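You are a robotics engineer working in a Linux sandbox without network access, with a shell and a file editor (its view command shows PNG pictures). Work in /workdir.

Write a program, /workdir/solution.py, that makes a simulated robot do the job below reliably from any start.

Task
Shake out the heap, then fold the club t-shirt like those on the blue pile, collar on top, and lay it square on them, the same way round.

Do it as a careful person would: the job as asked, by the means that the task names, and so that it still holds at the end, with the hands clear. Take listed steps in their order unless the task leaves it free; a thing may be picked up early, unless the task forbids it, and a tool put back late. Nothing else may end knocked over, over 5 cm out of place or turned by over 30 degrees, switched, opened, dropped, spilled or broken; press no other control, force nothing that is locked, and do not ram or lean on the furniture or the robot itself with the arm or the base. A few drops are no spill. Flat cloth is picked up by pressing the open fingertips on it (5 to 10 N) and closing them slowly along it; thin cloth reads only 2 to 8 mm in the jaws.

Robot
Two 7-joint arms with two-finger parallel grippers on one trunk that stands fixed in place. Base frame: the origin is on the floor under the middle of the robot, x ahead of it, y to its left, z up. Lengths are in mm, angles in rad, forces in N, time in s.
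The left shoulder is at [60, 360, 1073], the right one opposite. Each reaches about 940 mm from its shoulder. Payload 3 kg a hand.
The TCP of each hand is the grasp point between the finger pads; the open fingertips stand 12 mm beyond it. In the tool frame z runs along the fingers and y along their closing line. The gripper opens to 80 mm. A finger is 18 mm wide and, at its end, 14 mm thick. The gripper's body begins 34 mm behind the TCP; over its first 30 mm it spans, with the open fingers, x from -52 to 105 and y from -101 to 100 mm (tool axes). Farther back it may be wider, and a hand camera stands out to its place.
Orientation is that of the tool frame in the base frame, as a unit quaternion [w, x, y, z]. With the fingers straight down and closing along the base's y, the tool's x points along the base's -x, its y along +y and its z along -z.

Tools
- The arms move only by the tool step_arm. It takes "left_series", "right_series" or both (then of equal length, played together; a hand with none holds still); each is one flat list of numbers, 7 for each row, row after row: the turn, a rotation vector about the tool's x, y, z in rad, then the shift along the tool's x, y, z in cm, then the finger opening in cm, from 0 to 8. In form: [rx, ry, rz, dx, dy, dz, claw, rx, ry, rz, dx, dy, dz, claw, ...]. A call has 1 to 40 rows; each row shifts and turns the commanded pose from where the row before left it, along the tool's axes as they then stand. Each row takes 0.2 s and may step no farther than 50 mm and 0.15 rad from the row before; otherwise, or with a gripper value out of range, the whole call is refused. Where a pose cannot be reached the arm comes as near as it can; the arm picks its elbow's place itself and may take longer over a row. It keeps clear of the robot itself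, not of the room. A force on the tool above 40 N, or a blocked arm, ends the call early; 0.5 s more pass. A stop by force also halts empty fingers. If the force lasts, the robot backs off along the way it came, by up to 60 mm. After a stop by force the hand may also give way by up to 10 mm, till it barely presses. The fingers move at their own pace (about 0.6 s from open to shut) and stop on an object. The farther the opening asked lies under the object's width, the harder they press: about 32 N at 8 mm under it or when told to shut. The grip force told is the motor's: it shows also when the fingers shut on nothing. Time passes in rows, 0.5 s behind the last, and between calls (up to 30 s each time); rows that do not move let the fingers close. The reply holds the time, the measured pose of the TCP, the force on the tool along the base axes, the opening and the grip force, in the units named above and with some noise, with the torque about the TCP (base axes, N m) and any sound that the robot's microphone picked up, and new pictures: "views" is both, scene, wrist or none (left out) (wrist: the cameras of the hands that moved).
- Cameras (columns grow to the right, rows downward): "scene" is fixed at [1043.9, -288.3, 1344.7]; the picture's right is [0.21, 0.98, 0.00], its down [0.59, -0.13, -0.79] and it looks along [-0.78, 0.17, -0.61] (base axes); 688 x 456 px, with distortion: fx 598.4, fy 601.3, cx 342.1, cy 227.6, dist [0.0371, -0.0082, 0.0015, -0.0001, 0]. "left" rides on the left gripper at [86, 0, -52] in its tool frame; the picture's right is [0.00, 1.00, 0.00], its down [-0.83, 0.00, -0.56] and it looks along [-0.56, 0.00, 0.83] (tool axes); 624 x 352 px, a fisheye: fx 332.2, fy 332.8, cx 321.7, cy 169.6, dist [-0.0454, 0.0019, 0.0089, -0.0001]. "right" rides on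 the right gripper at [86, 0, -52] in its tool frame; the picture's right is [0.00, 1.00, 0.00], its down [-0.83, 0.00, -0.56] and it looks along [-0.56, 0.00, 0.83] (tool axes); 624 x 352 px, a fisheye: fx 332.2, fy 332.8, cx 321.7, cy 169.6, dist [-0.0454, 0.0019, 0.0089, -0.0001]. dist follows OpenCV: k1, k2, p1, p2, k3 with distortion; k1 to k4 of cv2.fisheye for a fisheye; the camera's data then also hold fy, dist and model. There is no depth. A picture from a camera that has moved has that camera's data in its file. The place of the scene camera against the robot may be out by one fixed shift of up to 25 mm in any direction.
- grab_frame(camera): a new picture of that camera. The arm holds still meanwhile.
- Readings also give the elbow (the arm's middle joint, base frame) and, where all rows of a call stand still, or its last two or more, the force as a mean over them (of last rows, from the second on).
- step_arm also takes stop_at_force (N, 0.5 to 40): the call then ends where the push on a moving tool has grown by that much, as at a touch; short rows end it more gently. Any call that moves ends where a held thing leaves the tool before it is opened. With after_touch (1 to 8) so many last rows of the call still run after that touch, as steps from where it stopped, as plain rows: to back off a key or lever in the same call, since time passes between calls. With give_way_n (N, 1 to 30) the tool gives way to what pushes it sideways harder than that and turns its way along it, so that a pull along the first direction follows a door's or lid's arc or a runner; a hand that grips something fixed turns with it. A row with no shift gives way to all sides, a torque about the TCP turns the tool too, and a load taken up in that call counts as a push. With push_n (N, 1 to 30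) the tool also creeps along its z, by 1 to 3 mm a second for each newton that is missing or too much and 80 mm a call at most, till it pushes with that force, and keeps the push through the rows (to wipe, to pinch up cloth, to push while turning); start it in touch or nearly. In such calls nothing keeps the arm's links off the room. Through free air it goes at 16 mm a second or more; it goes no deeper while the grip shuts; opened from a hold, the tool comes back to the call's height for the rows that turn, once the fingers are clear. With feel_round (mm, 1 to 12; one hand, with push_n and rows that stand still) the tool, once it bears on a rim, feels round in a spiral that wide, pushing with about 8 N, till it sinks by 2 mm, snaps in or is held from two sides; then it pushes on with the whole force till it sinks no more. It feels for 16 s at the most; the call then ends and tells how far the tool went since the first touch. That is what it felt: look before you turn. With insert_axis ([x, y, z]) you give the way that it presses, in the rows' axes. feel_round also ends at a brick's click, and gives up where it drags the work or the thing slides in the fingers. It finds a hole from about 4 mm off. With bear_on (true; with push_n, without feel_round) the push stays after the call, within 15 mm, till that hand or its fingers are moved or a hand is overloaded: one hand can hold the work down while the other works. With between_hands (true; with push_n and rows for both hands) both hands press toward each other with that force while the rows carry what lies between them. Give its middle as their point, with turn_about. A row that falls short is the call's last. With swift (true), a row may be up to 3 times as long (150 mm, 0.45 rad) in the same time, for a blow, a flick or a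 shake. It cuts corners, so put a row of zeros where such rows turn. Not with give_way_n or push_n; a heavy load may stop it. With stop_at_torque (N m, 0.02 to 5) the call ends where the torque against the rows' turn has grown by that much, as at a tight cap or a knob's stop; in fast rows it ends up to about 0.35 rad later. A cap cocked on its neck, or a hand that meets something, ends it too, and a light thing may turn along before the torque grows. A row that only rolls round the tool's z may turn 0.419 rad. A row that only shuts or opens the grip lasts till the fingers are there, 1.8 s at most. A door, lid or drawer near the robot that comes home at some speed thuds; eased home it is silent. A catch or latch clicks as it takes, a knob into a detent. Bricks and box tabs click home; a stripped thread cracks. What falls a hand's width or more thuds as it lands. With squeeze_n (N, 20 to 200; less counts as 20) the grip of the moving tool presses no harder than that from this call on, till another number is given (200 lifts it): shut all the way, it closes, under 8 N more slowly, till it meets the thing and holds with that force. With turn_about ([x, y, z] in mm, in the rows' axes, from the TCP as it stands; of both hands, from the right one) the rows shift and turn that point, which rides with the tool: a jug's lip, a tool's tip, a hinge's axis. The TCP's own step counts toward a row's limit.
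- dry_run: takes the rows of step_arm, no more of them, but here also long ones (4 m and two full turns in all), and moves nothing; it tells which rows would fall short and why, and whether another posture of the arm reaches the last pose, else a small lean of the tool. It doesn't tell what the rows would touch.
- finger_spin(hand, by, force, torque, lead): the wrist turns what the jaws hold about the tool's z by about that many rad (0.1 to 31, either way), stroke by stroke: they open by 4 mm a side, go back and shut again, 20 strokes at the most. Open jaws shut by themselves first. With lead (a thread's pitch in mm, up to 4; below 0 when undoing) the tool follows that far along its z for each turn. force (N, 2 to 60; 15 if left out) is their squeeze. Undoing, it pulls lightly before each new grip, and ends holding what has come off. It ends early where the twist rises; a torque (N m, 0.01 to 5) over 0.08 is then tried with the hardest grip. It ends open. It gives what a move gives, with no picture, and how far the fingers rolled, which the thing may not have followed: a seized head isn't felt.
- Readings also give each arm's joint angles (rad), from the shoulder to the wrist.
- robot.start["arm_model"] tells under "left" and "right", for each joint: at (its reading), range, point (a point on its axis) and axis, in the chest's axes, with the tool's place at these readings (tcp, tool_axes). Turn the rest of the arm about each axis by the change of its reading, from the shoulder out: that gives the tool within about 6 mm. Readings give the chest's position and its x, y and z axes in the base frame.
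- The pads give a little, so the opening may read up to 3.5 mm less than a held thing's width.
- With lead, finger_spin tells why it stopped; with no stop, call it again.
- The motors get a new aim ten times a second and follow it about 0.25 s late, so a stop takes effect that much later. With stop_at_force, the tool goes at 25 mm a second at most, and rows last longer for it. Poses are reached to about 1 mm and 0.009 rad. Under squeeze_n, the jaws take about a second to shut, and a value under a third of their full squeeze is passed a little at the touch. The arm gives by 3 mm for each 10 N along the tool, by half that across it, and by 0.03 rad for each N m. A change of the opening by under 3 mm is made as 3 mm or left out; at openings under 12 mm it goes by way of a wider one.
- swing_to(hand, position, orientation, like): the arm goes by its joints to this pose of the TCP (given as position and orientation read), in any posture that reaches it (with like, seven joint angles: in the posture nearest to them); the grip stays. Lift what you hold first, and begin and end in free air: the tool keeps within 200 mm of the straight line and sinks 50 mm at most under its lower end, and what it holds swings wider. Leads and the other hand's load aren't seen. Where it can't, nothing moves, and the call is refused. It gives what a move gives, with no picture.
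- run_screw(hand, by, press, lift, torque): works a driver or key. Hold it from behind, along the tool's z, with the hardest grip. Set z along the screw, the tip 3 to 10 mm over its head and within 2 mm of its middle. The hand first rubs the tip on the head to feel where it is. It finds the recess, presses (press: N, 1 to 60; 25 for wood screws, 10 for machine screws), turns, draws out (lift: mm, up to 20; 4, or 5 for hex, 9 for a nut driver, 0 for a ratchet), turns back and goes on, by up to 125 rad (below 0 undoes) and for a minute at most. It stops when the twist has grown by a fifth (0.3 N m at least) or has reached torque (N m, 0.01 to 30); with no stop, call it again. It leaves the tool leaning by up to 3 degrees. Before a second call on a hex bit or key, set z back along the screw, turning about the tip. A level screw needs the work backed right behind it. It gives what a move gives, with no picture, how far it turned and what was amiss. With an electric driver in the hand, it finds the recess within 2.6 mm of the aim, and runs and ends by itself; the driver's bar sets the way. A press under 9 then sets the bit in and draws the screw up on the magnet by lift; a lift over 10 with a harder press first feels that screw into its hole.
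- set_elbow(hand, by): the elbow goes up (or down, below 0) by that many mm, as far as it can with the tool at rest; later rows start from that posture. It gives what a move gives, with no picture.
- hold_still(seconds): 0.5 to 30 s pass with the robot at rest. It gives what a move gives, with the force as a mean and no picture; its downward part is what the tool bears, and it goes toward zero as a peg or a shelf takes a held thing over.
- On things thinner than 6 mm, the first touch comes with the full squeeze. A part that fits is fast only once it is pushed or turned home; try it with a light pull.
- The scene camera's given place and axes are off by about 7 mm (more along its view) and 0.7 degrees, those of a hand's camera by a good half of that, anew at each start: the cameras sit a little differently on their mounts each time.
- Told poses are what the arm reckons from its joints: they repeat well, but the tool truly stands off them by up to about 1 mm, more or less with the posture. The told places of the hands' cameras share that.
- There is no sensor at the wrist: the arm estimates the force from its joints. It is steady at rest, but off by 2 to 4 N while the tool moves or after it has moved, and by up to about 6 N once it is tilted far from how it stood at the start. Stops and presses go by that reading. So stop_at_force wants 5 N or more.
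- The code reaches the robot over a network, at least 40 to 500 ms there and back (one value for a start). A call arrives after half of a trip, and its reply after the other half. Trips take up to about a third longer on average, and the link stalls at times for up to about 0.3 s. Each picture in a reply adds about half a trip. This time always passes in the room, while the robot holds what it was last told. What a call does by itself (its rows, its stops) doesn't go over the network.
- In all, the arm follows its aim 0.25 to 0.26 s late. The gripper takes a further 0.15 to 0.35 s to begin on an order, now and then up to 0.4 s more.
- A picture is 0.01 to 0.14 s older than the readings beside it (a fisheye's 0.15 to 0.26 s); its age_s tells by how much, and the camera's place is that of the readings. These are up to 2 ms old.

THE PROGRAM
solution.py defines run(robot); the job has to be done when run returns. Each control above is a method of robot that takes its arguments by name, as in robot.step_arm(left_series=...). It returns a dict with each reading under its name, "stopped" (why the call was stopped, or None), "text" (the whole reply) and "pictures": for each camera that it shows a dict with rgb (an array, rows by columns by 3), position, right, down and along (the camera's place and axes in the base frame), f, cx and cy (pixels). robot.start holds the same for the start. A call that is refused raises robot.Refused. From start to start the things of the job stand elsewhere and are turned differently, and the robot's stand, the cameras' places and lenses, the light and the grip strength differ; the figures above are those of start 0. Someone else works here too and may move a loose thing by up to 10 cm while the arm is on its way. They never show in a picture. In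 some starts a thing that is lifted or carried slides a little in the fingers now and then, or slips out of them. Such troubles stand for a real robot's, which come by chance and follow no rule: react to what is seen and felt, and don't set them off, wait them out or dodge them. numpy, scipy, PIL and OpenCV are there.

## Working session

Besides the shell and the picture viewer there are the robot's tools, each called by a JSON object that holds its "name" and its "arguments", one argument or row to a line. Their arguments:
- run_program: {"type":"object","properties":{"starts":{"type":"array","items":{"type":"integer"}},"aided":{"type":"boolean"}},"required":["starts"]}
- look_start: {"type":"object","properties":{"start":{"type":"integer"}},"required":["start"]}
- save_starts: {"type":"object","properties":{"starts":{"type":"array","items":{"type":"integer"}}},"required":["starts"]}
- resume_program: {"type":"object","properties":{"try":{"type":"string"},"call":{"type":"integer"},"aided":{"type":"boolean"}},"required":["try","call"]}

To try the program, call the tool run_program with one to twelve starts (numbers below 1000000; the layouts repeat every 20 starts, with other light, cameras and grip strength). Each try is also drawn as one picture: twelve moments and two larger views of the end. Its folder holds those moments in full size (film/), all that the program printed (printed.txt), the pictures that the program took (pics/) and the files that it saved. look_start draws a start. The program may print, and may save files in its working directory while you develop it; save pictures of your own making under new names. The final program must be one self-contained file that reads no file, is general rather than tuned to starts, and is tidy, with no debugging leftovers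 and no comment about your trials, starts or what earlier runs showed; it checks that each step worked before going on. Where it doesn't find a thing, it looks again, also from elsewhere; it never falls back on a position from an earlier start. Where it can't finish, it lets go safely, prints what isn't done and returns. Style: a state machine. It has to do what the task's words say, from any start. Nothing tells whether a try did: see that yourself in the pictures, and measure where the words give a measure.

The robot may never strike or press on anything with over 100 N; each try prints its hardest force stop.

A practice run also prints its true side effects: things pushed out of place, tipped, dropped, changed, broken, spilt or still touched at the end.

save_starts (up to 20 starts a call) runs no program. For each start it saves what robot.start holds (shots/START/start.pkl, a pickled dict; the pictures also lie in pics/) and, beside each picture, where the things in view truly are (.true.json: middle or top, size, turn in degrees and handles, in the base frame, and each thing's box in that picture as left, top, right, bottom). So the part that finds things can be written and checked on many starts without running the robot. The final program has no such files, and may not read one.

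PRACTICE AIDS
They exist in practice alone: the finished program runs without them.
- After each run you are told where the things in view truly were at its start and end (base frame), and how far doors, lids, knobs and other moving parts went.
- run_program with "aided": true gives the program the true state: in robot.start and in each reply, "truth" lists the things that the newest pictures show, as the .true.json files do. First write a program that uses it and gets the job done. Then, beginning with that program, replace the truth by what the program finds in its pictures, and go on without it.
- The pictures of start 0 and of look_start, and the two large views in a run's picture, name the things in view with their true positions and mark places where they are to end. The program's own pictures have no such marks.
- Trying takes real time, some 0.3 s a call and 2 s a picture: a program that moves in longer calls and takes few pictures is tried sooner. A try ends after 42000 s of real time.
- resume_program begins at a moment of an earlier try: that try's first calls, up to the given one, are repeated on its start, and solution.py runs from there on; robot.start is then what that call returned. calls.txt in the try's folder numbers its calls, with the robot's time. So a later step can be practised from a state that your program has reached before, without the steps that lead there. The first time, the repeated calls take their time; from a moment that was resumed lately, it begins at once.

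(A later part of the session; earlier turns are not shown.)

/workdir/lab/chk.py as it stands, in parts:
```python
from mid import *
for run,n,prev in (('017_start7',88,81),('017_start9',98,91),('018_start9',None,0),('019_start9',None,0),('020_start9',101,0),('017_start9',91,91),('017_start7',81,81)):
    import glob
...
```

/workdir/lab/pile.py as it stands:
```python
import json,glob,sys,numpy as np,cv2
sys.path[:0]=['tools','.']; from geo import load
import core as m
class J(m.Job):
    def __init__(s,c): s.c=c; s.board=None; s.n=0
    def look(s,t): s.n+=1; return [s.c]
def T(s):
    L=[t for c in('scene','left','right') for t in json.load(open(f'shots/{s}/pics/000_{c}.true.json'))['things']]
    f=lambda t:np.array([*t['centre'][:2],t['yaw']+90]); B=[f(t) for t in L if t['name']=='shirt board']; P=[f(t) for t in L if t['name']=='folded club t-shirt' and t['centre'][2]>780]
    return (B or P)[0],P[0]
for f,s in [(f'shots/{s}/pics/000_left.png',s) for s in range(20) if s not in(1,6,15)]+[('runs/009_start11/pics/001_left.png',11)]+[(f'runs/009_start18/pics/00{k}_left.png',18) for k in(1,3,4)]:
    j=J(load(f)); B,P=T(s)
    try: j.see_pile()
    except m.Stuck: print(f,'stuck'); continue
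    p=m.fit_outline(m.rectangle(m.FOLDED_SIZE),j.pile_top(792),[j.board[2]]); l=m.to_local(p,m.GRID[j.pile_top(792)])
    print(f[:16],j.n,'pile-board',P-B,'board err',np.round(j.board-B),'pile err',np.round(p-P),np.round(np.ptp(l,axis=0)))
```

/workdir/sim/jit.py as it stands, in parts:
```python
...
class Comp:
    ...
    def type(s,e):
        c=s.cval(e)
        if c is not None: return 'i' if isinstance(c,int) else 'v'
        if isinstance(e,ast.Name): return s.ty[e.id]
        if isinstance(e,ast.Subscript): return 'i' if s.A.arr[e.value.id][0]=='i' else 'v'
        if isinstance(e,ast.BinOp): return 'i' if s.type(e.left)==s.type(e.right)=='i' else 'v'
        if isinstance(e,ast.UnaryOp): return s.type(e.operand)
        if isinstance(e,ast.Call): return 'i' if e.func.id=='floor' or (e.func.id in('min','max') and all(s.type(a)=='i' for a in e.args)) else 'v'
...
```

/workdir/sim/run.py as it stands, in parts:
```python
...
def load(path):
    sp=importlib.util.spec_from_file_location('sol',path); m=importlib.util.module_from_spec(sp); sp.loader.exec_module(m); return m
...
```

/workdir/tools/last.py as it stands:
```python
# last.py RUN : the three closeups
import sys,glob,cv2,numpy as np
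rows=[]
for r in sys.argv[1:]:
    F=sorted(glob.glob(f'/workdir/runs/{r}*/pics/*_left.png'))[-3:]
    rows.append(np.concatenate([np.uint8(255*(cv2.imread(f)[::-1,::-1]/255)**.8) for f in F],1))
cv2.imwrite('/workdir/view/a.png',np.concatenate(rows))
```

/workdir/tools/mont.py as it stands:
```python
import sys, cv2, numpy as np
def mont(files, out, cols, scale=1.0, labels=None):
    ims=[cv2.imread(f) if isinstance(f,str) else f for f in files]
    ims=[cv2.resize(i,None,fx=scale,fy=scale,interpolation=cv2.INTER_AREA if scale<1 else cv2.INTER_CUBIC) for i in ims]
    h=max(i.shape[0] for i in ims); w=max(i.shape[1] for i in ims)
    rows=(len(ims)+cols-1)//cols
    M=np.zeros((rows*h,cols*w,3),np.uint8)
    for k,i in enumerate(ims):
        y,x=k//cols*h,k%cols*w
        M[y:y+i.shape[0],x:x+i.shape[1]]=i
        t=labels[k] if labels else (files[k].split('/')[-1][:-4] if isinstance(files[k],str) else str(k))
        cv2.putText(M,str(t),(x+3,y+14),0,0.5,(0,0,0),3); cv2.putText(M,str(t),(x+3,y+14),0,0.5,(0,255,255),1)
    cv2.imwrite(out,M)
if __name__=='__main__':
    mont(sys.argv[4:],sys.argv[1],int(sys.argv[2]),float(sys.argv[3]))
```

{"name": "resume_program", "arguments": {
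  "try": "021_start42",
  "call": 54,
  "aided": true
}}

```text
start 42: the program ran to its end; ended at 295 s after 10 calls; force stops 0; side effects: shirt board was pushed out of place; picture: runs/022_start42/film.png
truly, at the start (base frame, mm): club t-shirt middle [621.0, -220.0, 775.0], its own corners (two of the hem, then the upper outer ends) [[702.0, -225.0, 742.0], [626.0, -243.0, 741.0], [604.0, -122.0, 741.0], [682.0, -293.0, 743.0]], the middle of its top edge [530.0, -167.0, 741.0], 17% lying open; parts box middle [458.0, -678.0, 1120.0], turned 178.0 degrees; parts box middle [462.0, -685.0, 1060.0], turned -174.0 degrees; parts box middle [452.0, -683.0, 1012.0], turned -177.0 degrees; parts box middle [461.0, -677.0, 972.0], turned -177.0 degrees; folded club t-shirt middle [602.0, 203.0, 786.0], turned -88.0 degrees; parts box middle [685.0, -681.0, 1050.0], turned -178.0 degrees; parts box middle [697.0, -682.0, 1110.0], turned -178.0 degrees; parts box middle [689.0, -678.0, 1002.0], turned -179.0 degrees; folded club t-shirt middle [599.0, 207.0, 765.0], turned -90.0 degrees; parts box middle [682.0, -683.0, 967.0], turned -180.0 degrees; shirt board middle [599.0, 204.0, 747.0], turned -89.0 degrees
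truly, at the end (base frame, mm): club t-shirt middle [594.0, 286.0, 812.0], its own corners (two of the hem, then the upper outer ends) [[664.0, 307.0, 798.0], [650.0, 260.0, 798.0], [644.0, 311.0, 826.0], [633.0, 376.0, 806.0]], the middle of its top edge [710.0, 300.0, 798.0], 29% lying open; folded club t-shirt middle [601.0, 291.0, 786.0], turned -88.0 degrees; folded club t-shirt middle [598.0, 295.0, 765.0], turned -91.0 degrees; shirt board middle [598.0, 292.0, 747.0], turned -90.0 degrees; parts box middle [458.0, -678.0, 1120.0], turned 178.0 degrees; parts box middle [462.0, -685.0, 1060.0], turned -174.0 degrees; parts box middle [452.0, -683.0, 1012.0], turned -177.0 degrees; parts box middle [461.0, -677.0, 972.0], turned -177.0 degrees; parts box middle [685.0, -681.0, 1050.0], turned -178.0 degrees; parts box middle [697.0, -682.0, 1110.0], turned -178.0 degrees; parts box middle [689.0, -678.0, 1002.0], turned -179.0 degrees; parts box middle [682.0, -683.0, 967.0], turned -180.0 degrees
[ 566.23930303 -399.16253145   90.52523481]
 #1 pinch n18 256+6.5 l[651,50,774]e2 g3.8 q0.2,-0.3,0.7 r[474,50,778]e3 g4.1 q-0.4,-0.8,0.1 
 #2 lay_on_pi n13 260+0.8 l[653,-97,1236]e2 g3.8 q0.3,-0.2,1.3 r[474,-100,1237]e1 g4.1 q-0.2,-0.6,0.9 
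   T  hand 54,-384,440 hem 12,-431,-2 -32,-431,21 slv -10,-404,409 78,-424,347 nape -31,-367,424 mid -30,-400,257 box 70,-445,335 74,-373,427 -149,-381,442 -114,-435,10 top 454.0
 #3 lay_on_pi n15 264+0.9 l[619,377,1257]e1 g3.8 q-0.1,0.0,1.6 r[619,198,1260]e3 g4.1 q-0.5,0.3,1.1 
   T  hand 20,90,461 hem 72,53,16 63,12,45 slv 41,23,417 50,114,368 nape 2,0,449 mid 35,3,276 box 12,-110,469 85,-72,32 65,113,355 6,107,447 top 471.0
 #4 lay_on_pi n14 267+0.8 l[399,377,1028]e1 g3.8 q-0.0,-0.0,1.0 r[399,200,1029]e2 g4.1 q-0.3,0.4,0.7 
   T  hand -199,85,231 hem 67,21,17 51,-26,7 slv -177,16,179 -153,104,141 nape -220,-4,222 mid -124,-7,90 box 51,-111,7 51,54,14 -212,103,218 -205,-116,218 top 242.0
 #5 lay_on_pi n15 271+0.9 l[667,377,832]e1 g3.8 q0.0,-0.0,0.6 r[667,200,834]e3 g4.1 q-0.3,0.6,0.6 
   T  hand 69,85,35 hem 65,14,2 57,-29,2 slv 50,22,23 21,73,13 nape 51,-5,32 mid -7,-8,16 box -107,-116,19 78,-110,14 69,104,16 -115,94,11 top 46.0
== lay_on_pile -> check_result t271 r3494
 #6 look n25 277+1.4 l[510,288,1212]e1 g79.8 q0.1,0.0,1.6 r[509,-190,1211]e2 g80.0 q-0.8,-0.0,1.6 
   T  hand -89,1,416 hem 65,20,2 51,-27,2 slv 45,24,30 34,89,10 nape 111,13,2 mid -5,-1,16 box -110,-112,17 112,-97,-7 102,123,16 -109,98,5 top 47.0
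  swing right [ 0.14 -0.14  0.18  1.83  0.09  1.63  0.31]
  check check_result True [0, 12, 16, -17, 3] (22, 22, 24, 24, 14)
== check_result -> return_pile t280 r3631
 #8 closeups n20 285+0.7 l[600,246,1035]e1 g79.8 q0.2,-0.6,1.3 r[400,-370,1120]e1 g80.0 q-0.0,-0.0,1.3 
   T  hand 2,-46,238 hem 66,15,2 52,-32,2 slv 46,19,30 35,84,10 nape 112,8,2 mid -4,-6,16 box -109,-117,17 113,-102,-7 103,118,16 -108,93,5 top 47.0
 #9 closeups n25 291+1.1 l[590,89,928]e1 g79.8 q-1.0,0.2,1.2 
   T  hand -8,-203,131 hem 66,15,2 52,-32,2 slv 46,19,30 35,84,10 nape 112,8,2 mid -4,-6,16 box -109,-117,17 113,-102,-7 103,118,16 -108,93,5 top 47.0
 #10 closeups n15 295+0.7 l[464,287,963]e0 g79.8 q-1.2,-1.1,0.9 
   T  hand -134,-5,166 hem 66,15,2 52,-32,2 slv 46,19,30 35,84,10 nape 112,8,2 mid -4,-6,16 box -109,-117,17 113,-102,-7 103,118,16 -108,93,5 top 47.0
```

```bash
cd /workdir; cat tools/show.py; python3 tools/show.py 022_start42; ls runs/022_start42/pics runs/022_start42/film
```

```text
# show.py RUN n_cam ... : closeups plus chosen pictures
import glob,cv2,numpy as np,sys,subprocess; sys.path.insert(0,'/workdir/tools')
from mont import mont
r=sys.argv[1]; subprocess.run(['python3','/workdir/tools/last.py',r]); a=cv2.imread('/workdir/view/a.png')
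F=[glob.glob(f'/workdir/runs/{r}*/pics/{n}*.png')[0] for n in sys.argv[2:]]
if F:
    mont([cv2.resize(cv2.imread(f)[::-1,::-1],(468,264)) for f in F],'/workdir/view/b.png',4,1,[f[-13:] for f in F])
    b=cv2.imread('/workdir/view/b.png'); cv2.imwrite('/workdir/view/a.png',np.concatenate([a,np.pad(b,((0,0),(0,a.shape[1]-b.shape[1]),(0,0)))]))
runs/022_start42/film:
00_0s.png
01_31s.png
02_52s.png
03_72s.png
04_91s.png
05_117s.png
06_138s.png
07_173s.png
08_214s.png
09_256s.png
10_267s.png
11_295s.png

runs/022_start42/pics:
080_left.json
080_left.png
080_right.json
080_right.png
083_left.json
083_left.png
083_right.json
083_right.png
083_scene.json
083_scene.png
084_left.json
084_left.png
084_right.json
084_right.png
084_scene.json
084_scene.png
085_left.json
085_left.png
085_right.json
085_right.png
085_scene.json
085_scene.png
086_left.json
086_left.png
086_right.json
086_right.png
086_scene.json
086_scene.png
087_left.json
087_left.png
087_right.json
087_right.png
089_left.json
089_left.png
089_right.json
089_right.png
090_left.json
090_left.png
092_left.json
092_left.png
```

View /workdir/runs/022_start42/film.png

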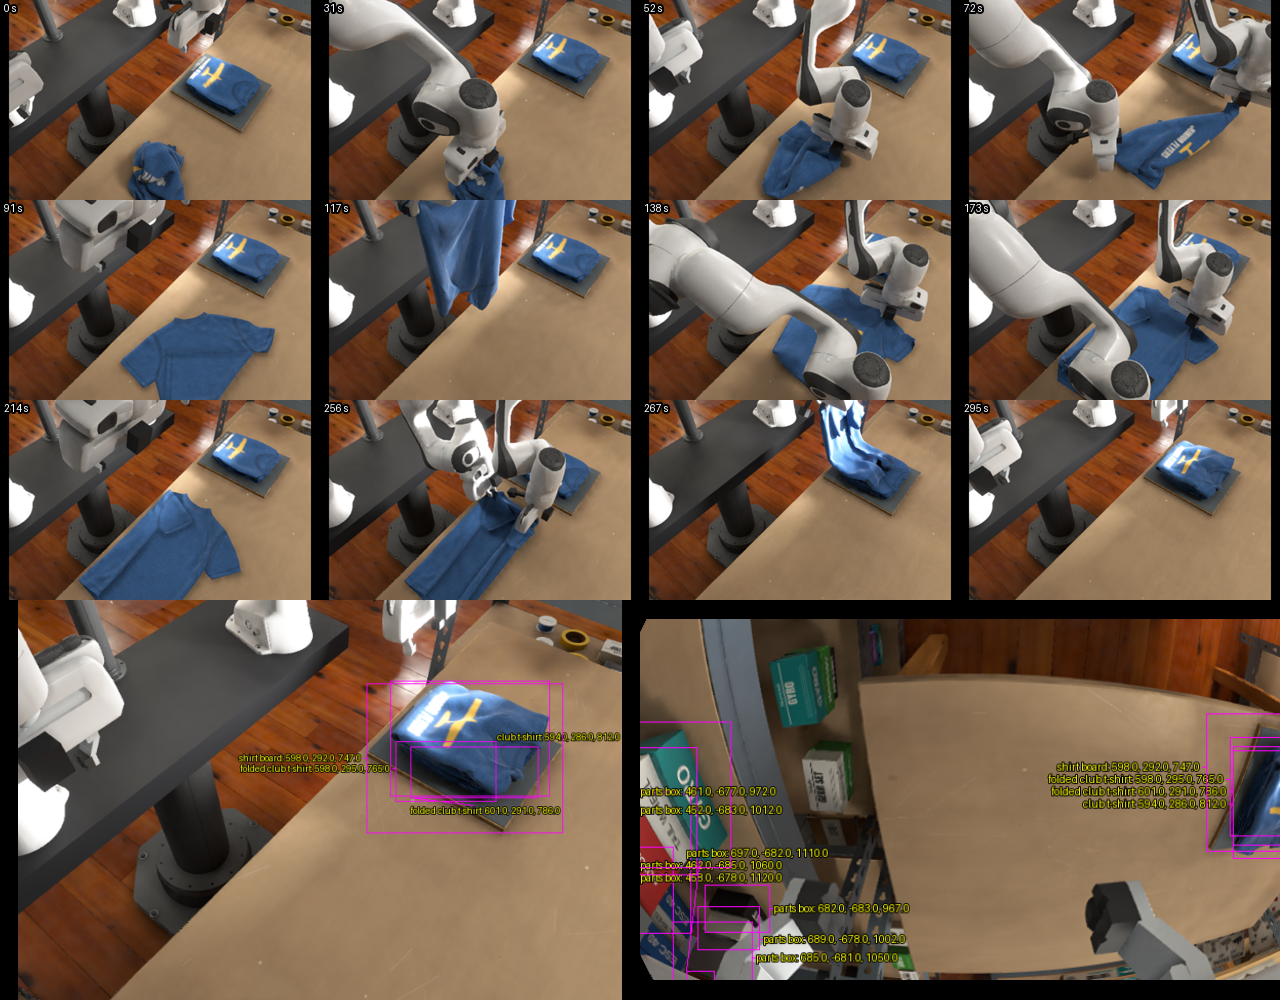

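View /workdir/view/a.png

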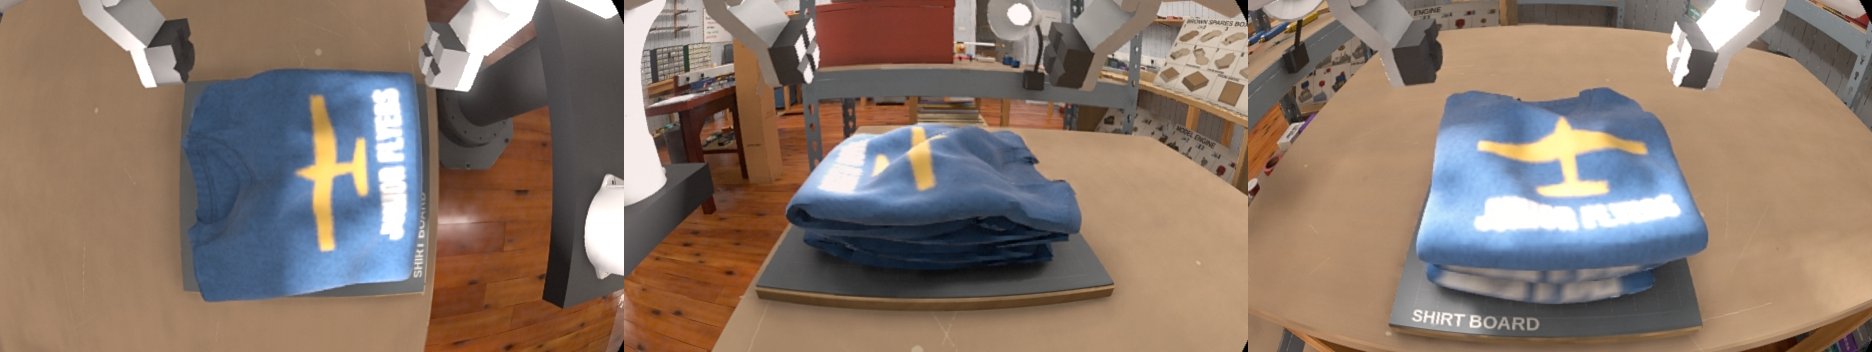

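```bash
cd /workdir; ls runs/022_start42; head -c 1500 runs/021_start46/calls.txt; echo; tail -n 5 runs/021_start46/calls.txt | cut -c1-400; cat lab/replay.py; cat tools/pile.py; python3 - <<'E'
import json,glob
f=sorted(glob.glob('shots/0/pics/*scene*.true.json'))
print(f)
for t in json.load(open(f[0])):
    if 'shirt' in t['name']: print(t)
E
```

```text
calls.txt
film
film.png
pics
printed.txt
solution.py
1 2.2 s step_arm
2 3.7 s swing_to
3 11.7 s step_arm
4 15.7 s step_arm
5 17.5 s swing_to
6 19.6 s swing_to
7 22.3 s step_arm
8 23.7 s swing_to
9 29.2 s step_arm
10 32.1 s step_arm
11 34.9 s step_arm
12 42.6 s step_arm
13 53.7 s step_arm
14 57.1 s step_arm
15 59.9 s step_arm
16 65.5 s step_arm
17 67.6 s step_arm
18 73.3 s step_arm
19 76.6 s step_arm
20 80.0 s step_arm
21 82.6 s step_arm
22 87.1 s step_arm
23 91.5 s step_arm
24 97.5 s step_arm
25 100.9 s step_arm
26 103.0 s step_arm
27 105.6 s step_arm
28 110.8 s step_arm
29 116.0 s step_arm
30 123.2 s step_arm
31 128.8 s step_arm
32 132.1 s step_arm
33 134.4 s step_arm
34 137.5 s step_arm
35 142.9 s step_arm
36 147.2 s step_arm
37 148.7 s swing_to
38 150.1 s swing_to
39 159.5 s step_arm
40 162.3 s step_arm
41 164.8 s step_arm
42 169.6 s step_arm
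43 171.2 s step_arm
44 174.2 s step_arm
45 175.6 s swing_to
46 182.8 s step_arm
47 186.2 s step_arm
48 189.1 s step_arm
49 194.7 s step_arm
50 197.9 s step_arm
51 204.9 s step_arm
52 206.8 s step_arm
53 210.4 s step_arm
54 213.2 s step_arm
55 218.8 s step_arm
56 220.8 s step_arm
57 226.0 s step_arm
58 229.1 s step_arm
59 231.9 s step_arm
60 234.5 s step_arm
61 239.0 s step_arm
62 243.6 s step_arm
63 253.8 s step_arm
64 263.1 s step_arm
65 266.5 s step_arm
66 270.0 s step_arm
67 275.3 s step_arm
68 276.9 s step_arm
69 279.9 s step_arm
70 281.8 s swing_to
71 288.9 s step_arm
72 292.5 s step_arm
73 295.2 s step_arm
74 300.8 s step_arm

70 281.8 s swing_to
71 288.9 s step_arm
72 292.5 s step_arm
73 295.2 s step_arm
74 300.8 s step_arm
"""runs the program on the dummy arms with the look pictures of a real try"""
import sys,glob,os; sys.path[:0]=['/workdir','/workdir/lab','/workdir/tools']
import dev as m, numpy as np, geo
from dummy import Dummy
run=sys.argv[1]; P=[]
for n in sorted({os.path.basename(f)[:3] for f in glob.glob(f'/workdir/runs/{run}/pics/???_*.png')}):
    C={h:geo.load(f) for h in m.HANDS for f in glob.glob(f'/workdir/runs/{run}/pics/{n}_{h}.png')}
    if any(abs(c['position'][2]-1280)<12 and abs(c['along'][2]+.92)<.02 for c in C.values()) and not os.path.exists(f'/workdir/runs/{run}/pics/{n}_scene.png'): P.append((n,C))
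class R(Dummy):
    def step_arm(s,views=None,**kw):
        r=Dummy.step_arm(s,**kw)
        if views and P: n,r['pictures']=P.pop(0); print('      pic',n)
        if 'SHORT' in s.log[-1] or 'Y-' in s.log[-1] or 'LOW' in s.log[-1]: print('      ',s.log[-1])
        return r
m.run(R())
# pile.py RUN N:x,y,heading ... : close top view of the pile at z=808 with the pile's outline
import sys; sys.path[:0]=['/workdir/tools','/workdir']
from geo import *; from mont import mont; import core as m
ims=[];names=[]
for a in sys.argv[1:]:
    run,n,p=a.split(':'); pose=np.array(eval(p),float); c=load(f'/workdir/runs/{run}/pics/{n}_left.png')
    s=.8; U,W=np.meshgrid(np.arange(190,-190,-s),np.arange(170,-170,-s),indexing='ij'); P=m.to_table(pose,np.dstack([U,W]))
    uv=project(c,np.dstack([P,np.full_like(U,805)])).astype(np.float32); im=cv2.remap(np.ascontiguousarray(c["rgb"][...,::-1]),uv[...,0],uv[...,1],cv2.INTER_CUBIC); im=np.uint8(255*(im/255)**.7)
    cv2.rectangle(im,(int((170-107.5)/s),int((190-122)/s)),(int((170+107.5)/s),int((190+122)/s)),(0,0,255),1); ims.append(im); names.append(a)
mont(ims,'/workdir/view/a.png',4,1,names)
['shots/0/pics/000_scene.true.json']Traceback (most recent call last):
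  File "<stdin>", line 5, in <module>
TypeError: string indices must be integers, not 'str'
```

```bash
cd /workdir; python3 - <<'E'
import json,glob
d=json.load(open('shots/0/pics/000_scene.true.json'))
print(type(d), list(d)[:5])
for k,v in d.items():
    if isinstance(v,list):
        for t in v:
            if isinstance(t,dict) and 'shirt' in t.get('name',''): print(t)
    else: print(k,v)
E
python3 tools/pile.py 022_start42:089:598,292,0 021_start42:003:599,204,1 2>&1 | tail -3; ls runs/021_start42/pics | head -8; cat lab/dummy.py | head -70
```

```text
<class 'dict'> ['time_s', 'things']
time_s 0.0
{'name': 'club t-shirt', 'centre': [621.0, -220.0, 775.0], 'corners': [[583.0, -305.0, 750.0], [730.0, -288.0, 744.0], [649.0, -120.0, 746.0], [524.0, -154.0, 750.0]], 'top_z': 868.0, 'own_corners': [[702.0, -225.0, 742.0], [626.0, -243.0, 741.0], [604.0, -122.0, 741.0], [682.0, -293.0, 743.0]], 'lies_open': 0.17, 'neck': [530.0, -167.0, 741.0], 'box': [243, 315, 414, 457]}
{'name': 'folded club t-shirt', 'centre': [639.0, 104.0, 786.0], 'size': [215.0, 244.0, 21.0], 'yaw': -105.0, 'tilt': 0, 'foot_top_z': [776.0, 796.0], 'box': [501, 287, 692, 458]}
{'name': 'folded club t-shirt', 'centre': [637.0, 106.0, 765.0], 'size': [215.0, 244.0, 21.0], 'yaw': -108.0, 'tilt': 0, 'foot_top_z': [753.0, 777.0], 'box': [505, 361, 692, 459]}
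{'name': 'shirt board', 'centre': [636.0, 106.0, 747.0], 'size': [260.0, 300.0, 15.0], 'yaw': -106.0, 'tilt': 0, 'foot_top_z': [740.0, 755.0], 'box': [468, 285, 692, 459]}
    cam=json.load(open(png[:-4]+'.json')); cam['rgb']=cv2.imread(png)[...,::-1].copy(); return cam
                  ~~~~^^^^^^^^^^^^^^^^^^
FileNotFoundError: [Errno 2] No such file or directory: '/workdir/runs/021_start42/pics/003_left.json'
000_left.json
000_left.png
000_right.json
000_right.png
000_scene.json
000_scene.png
001_left.json
001_left.png
"""kinematics only robot: every shut hand holds"""
import sys,pickle; sys.path[:0]=['/workdir/sim','/workdir']
from kin import *; import numpy as np
from scipy.spatial.transform import Rotation as Rot
import fake
class Dummy:
    Refused=fake.Refused
    def __init__(s):
        d=pickle.load(open('/workdir/shots/0/start.pkl','rb')); s.H={}; s.t=0; s.log=[]
        for h in ARMS:
            a=s.H[h]=fake.Hand(); a.q=np.array(d[h+'_joint angles']); a.cmd=(np.array(d[h+'_position']),np.diag([-1.,1,-1])); a.got=a.cmd; a.g=80
        s.start=s.reply()
    plan=fake.Fake.plan
    def reply(s):
        r={'stopped':None,'text':'','t':s.t,'pictures':{'left':None,'right':None}}
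        for h,a in s.H.items(): q=Rot.from_matrix(a.got[1]).as_quat(); r.update({h+'_position':a.got[0].tolist(),h+'_orientation':q[[3,0,1,2]].tolist(),h+'_finger_gap':max(a.g,3.5),h+'_joint angles':a.q.tolist()})
        return r
    def step_arm(s,**kw):
        P=s.plan(kw); n=len(next(iter(P.values()))); cl=[]; ep=0; ymin=0; low=1e9
        for k in range(n):
            for h in P:
                a=s.H[h]; a.got,a.g,a.q,_,e,er=P[h][k][:6]; a.cmd=a.got; ep=max(ep,e+100*er); b=ARMS[h].balls(a.q); ymin=min(ymin,(b[:,1]-b[:,3]).min())
                p,R=a.got; low=min(low,*((p+R@c)[2] for c in([0,100,-34],[0,-100,-34],[105,0,-34],[-52,0,-34])))
            cl.append(clearance(s.H['left'].q,s.H['right'].q))
        s.t+=n*.2+.6; s.log.append(f'[n{n} cl{min(cl):.0f}@{np.argmin(cl)}'+(f' SHORT{ep:.0f}' if ep>4 else '')+(f' Y{ymin:.0f}' if ymin<-530 else '')+(f' LOW{low:.0f}' if low<765 else '')+']'); return s.reply()
    def swing_to(s,hand,position,orientation,like):
        a=s.H[hand]; w,x,y,z=orientation; R=Rot.from_quat([x,y,z,w]).as_matrix(); p=np.array(position); a.q,e,_=ARMS[hand].ik(np.array(like),p,R,80); a.cmd=a.got=(p,R); return s.reply()
```

```bash
cd /workdir; python3 tools/pile.py 022_start42:089:598,292,0 021_start42:001:599,204,1 020_start$(ls runs | grep ^020 | sed 's/020_start//'):$(ls runs/020*/pics | grep left.png | tail -n 4 | head -n 1 | cut -c1-3):600,280,0 2>&1 | tail -3; ls runs | tail -8
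```

```text
017_start9
018_start9
019_start9
020_start9
021_start42
021_start46
022_start42
exp006.py
```

View /workdir/view/a.png

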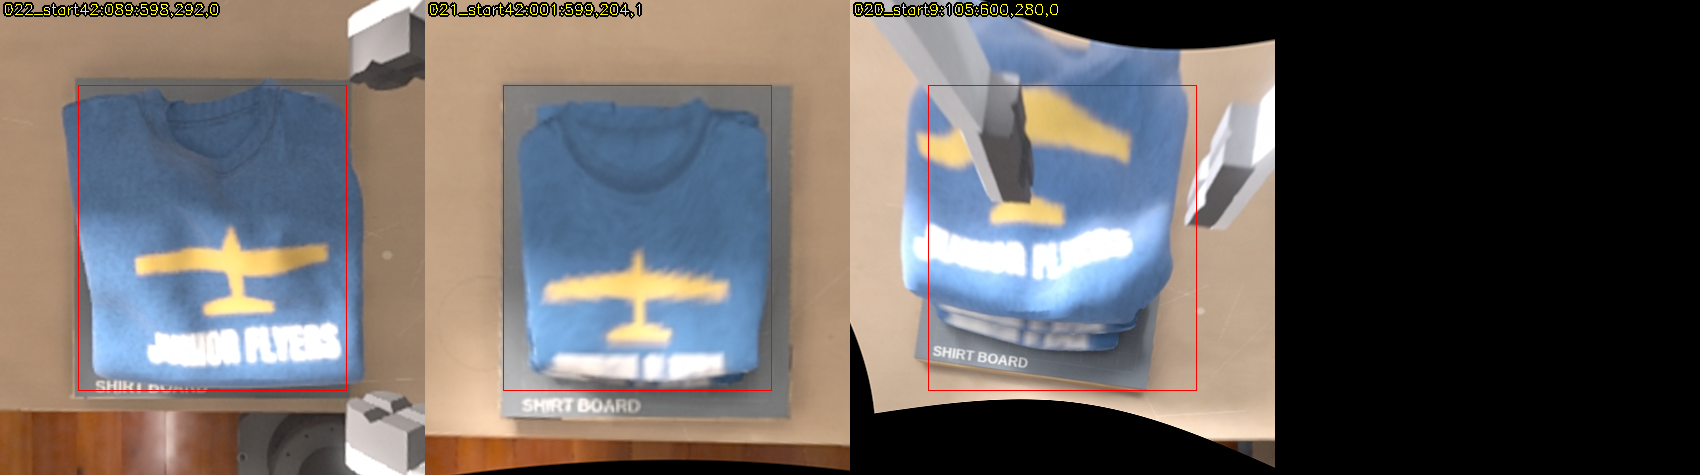

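```bash
cd /workdir; grep -H '  board' runs/01[3-9]*/printed.txt runs/02*/printed.txt | sed 's/runs.//; s/.printed.txt//' | cut -c1-120; grep -n '==' runs/021_start42/printed.txt runs/021_start46/printed.txt | cut -c1-120
```

```text
016_start20:  board [636. 107. -16.] []
016_start20:  board [650. 239.  10.] []
016_start20:  board [624. 391.  10.] []
016_start20:  board [621. 424.   3.] []
016_start20:  board [619. 354.  -9.] []
016_start20:  board [584. 131.  -8.] []
016_start20:  board [629. 121. -15.] []
016_start22:  board [597. 212.   1.] []
016_start22:  board [593. 397.   1.] []
016_start22:  board [595. 337.   1.] []
016_start22:  board [596. 223.   0.] []
016_start26:  board [631.  82.  14.] []
016_start26:  board [609. 392.  -6.] []
016_start26:  board [607. 322.  -1.] []
016_start26:  board [625.  92.  14.] []
016_start28:  board [680. 202.  -8.] []
016_start28:  board [671. 354.  23.] []
016_start28:  board [655. 400.  12.] []
016_start28:  board [664. 328.   1.] []
016_start28:  board [669. 207.   1.] []
016_start29:  board [654. 130. -25.] []
016_start29:  board [663. 327.  16.] []
016_start29:  board [650. 386.   7.] []
016_start29:  board [647. 415.   0.] []
016_start29:  board [647. 361.  -6.] []
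016_start29:  board [665. 356. -10.] []
016_start29:  board [630. 145.  -7.] []
016_start29:  board [669. 140. -15.] []
016_start30:  board [674. 125.  25.] []
016_start30:  board [598. 394.   6.] []
016_start30:  board [602. 330.   2.] []
016_start30:  board [656. 131.  29.] []
016_start35:  board [641.  93.  -5.] []
016_start35:  board [621. 393.  14.] []
016_start35:  board [626. 344.   4.] []
016_start35:  board [648. 101.   4.] []
016_start38:  board [645. 225.  12.] []
016_start38:  board [624. 394.   1.] []
016_start38:  board [624. 328.   1.] []
016_start38:  board [637. 225.  14.] []
017_start7:  board [679. 184.  10.] []
017_start7:  board [647. 299.  26.] []
017_start7:  board [624. 388.   7.] []
017_start7:  board [626. 388.   8.] []
017_start7:  board [627. 297.  -7.] []
017_start7:  board [624. 292.  -8.] []
017_start7:  board [609. 186.  -7.] []
017_start7:  board [669. 187.   5.] []
017_start9:  board [647. 134. -25.] []
017_start9:  board [661. 360.  21.] []
017_start9:  board [644. 409.  10.] []
017_start9:  board [646. 409.  10.] []
017_start9:  board [649. 298.  -8.] []
017_start9:  board [651. 299.  -8.] []
017_start9:  board [656. 170.  19.] []
017_start9:  board [618. 390.   0.] []
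019_start9:  board [637. 301.  -8.] []
020_start9:  board [650. 299.  -8.] []
021_start42:  board [600. 202.   1.] []
021_start42:  board [598. 391.   0.] []
021_start42:  board [598. 393.   0.] []
021_start42:  board [599. 287.  -0.] []
021_start42:  board [598. 200.  -0.] []
021_start46:  board [630.  85.  14.] []
021_start46:  board [607. 383.  -5.] []
runs/021_start42/printed.txt:8:== clear_table -> shake_out t17 r38
runs/021_start42/printed.txt:17:== shake_out -> hang_from_tip t45 r352
runs/021_start42/printed.txt:22:== hang_from_tip -> stretch_ends t64 r627
runs/021_start42/printed.txt:30:== stretch_ends -> spread t86 r1040
runs/021_start42/printed.txt:41:== spread -> spread t122 r1539
runs/021_start42/printed.txt:52:== spread -> spread t153 r2006
runs/021_start42/printed.txt:62:== spread -> spread t186 r2485
runs/021_start42/printed.txt:69:== spread -> fold_first_side t194 r2538
runs/021_start42/printed.txt:72:== fold_first_side -> fold_other_side t210 r2781
runs/021_start42/printed.txt:79:== fold_other_side -> bring_pile t223 r2921
runs/021_start42/printed.txt:90:== bring_pile -> lay_on_pile t246 r3022
runs/021_start42/printed.txt:100:== lay_on_pile -> check_result t271 r3507
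runs/021_start42/printed.txt:105:== check_result -> return_pile t280 r3599
runs/021_start42/printed.txt:110:== return_pile -> None t290 r3657
runs/021_start46/printed.txt:9:== clear_table -> shake_out t20 r66
runs/021_start46/printed.txt:18:== shake_out -> hang_from_tip t43 r328
runs/021_start46/printed.txt:23:== hang_from_tip -> stretch_ends t66 r631
runs/021_start46/printed.txt:31:== stretch_ends -> spread t87 r1025
runs/021_start46/printed.txt:41:== spread -> spread t111 r1438
runs/021_start46/printed.txt:53:== spread -> spread t143 r1851
runs/021_start46/printed.txt:67:== clear_table -> spread t171 r2242
runs/021_start46/printed.txt:73:== spread -> begin_again t176 r2273
runs/021_start46/printed.txt:74:== begin_again -> hang_from_tip t176 r2273
runs/021_start46/printed.txt:79:== hang_from_tip -> stretch_ends t195 r2673
runs/021_start46/printed.txt:82:== stretch_ends -> hang_from_tip t198 r2755
runs/021_start46/printed.txt:88:== hang_from_tip -> stretch_ends t219 r3076
runs/021_start46/printed.txt:96:== stretch_ends -> spread t239 r3499
runs/021_start46/printed.txt:108:== clear_table -> spread t277 r4036
runs/021_start46/printed.txt:114:== spread -> begin_again t282 r4070
runs/021_start46/printed.txt:115:== begin_again -> hang_from_tip t282 r4070
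```

```bash
cd /workdir; awk 'length>120' core.py | wc -l; awk 'length>120{print FILENAME":"FNR": "length}' core.py; python3 -m pyflakes core.py 2>&1 | head; for w in $(grep -oE '^[A-Z_, ]+ =' core.py | tr -d '=,'); do c=$(grep -cw $w core.py); [ $c -lt 2 ] && echo unused $w; done; for w in $(grep -oE 'def [a-z_]+' core.py | cut -c5-); do c=$(grep -cw $w core.py); [ $c -lt 2 ] && echo unused $w; done; cat tools/ed.py
```

```text
1
core.py:505: 121
python3.13: No module named pyflakes
def edit(path,*pairs):
    s=open(path).read()
    for a,b in zip(pairs[::2],pairs[1::2]):
        assert s.count(a)==1,(s.count(a),a[:80])
        s=s.replace(a,b)
    open(path,'w').write(s)
def swap(path,name,new,indent='    '):
    """replace the def called name"""
    import re
    s=open(path).read(); m=re.search(rf'^{indent}def {name}\(.*?(?=^{indent}def |^{indent}# ----|^\S|\Z)' if indent else rf'^def {name}\(.*?\n(?=\n\n\S|\Z)',s,re.S|re.M); assert m,name
    tail=len(m.group(0))-len(m.group(0).rstrip('\n'))
    open(path,'w').write(s[:m.start()]+(new.strip('\n')+'\n'*tail if new else '')+s[m.end():])
```

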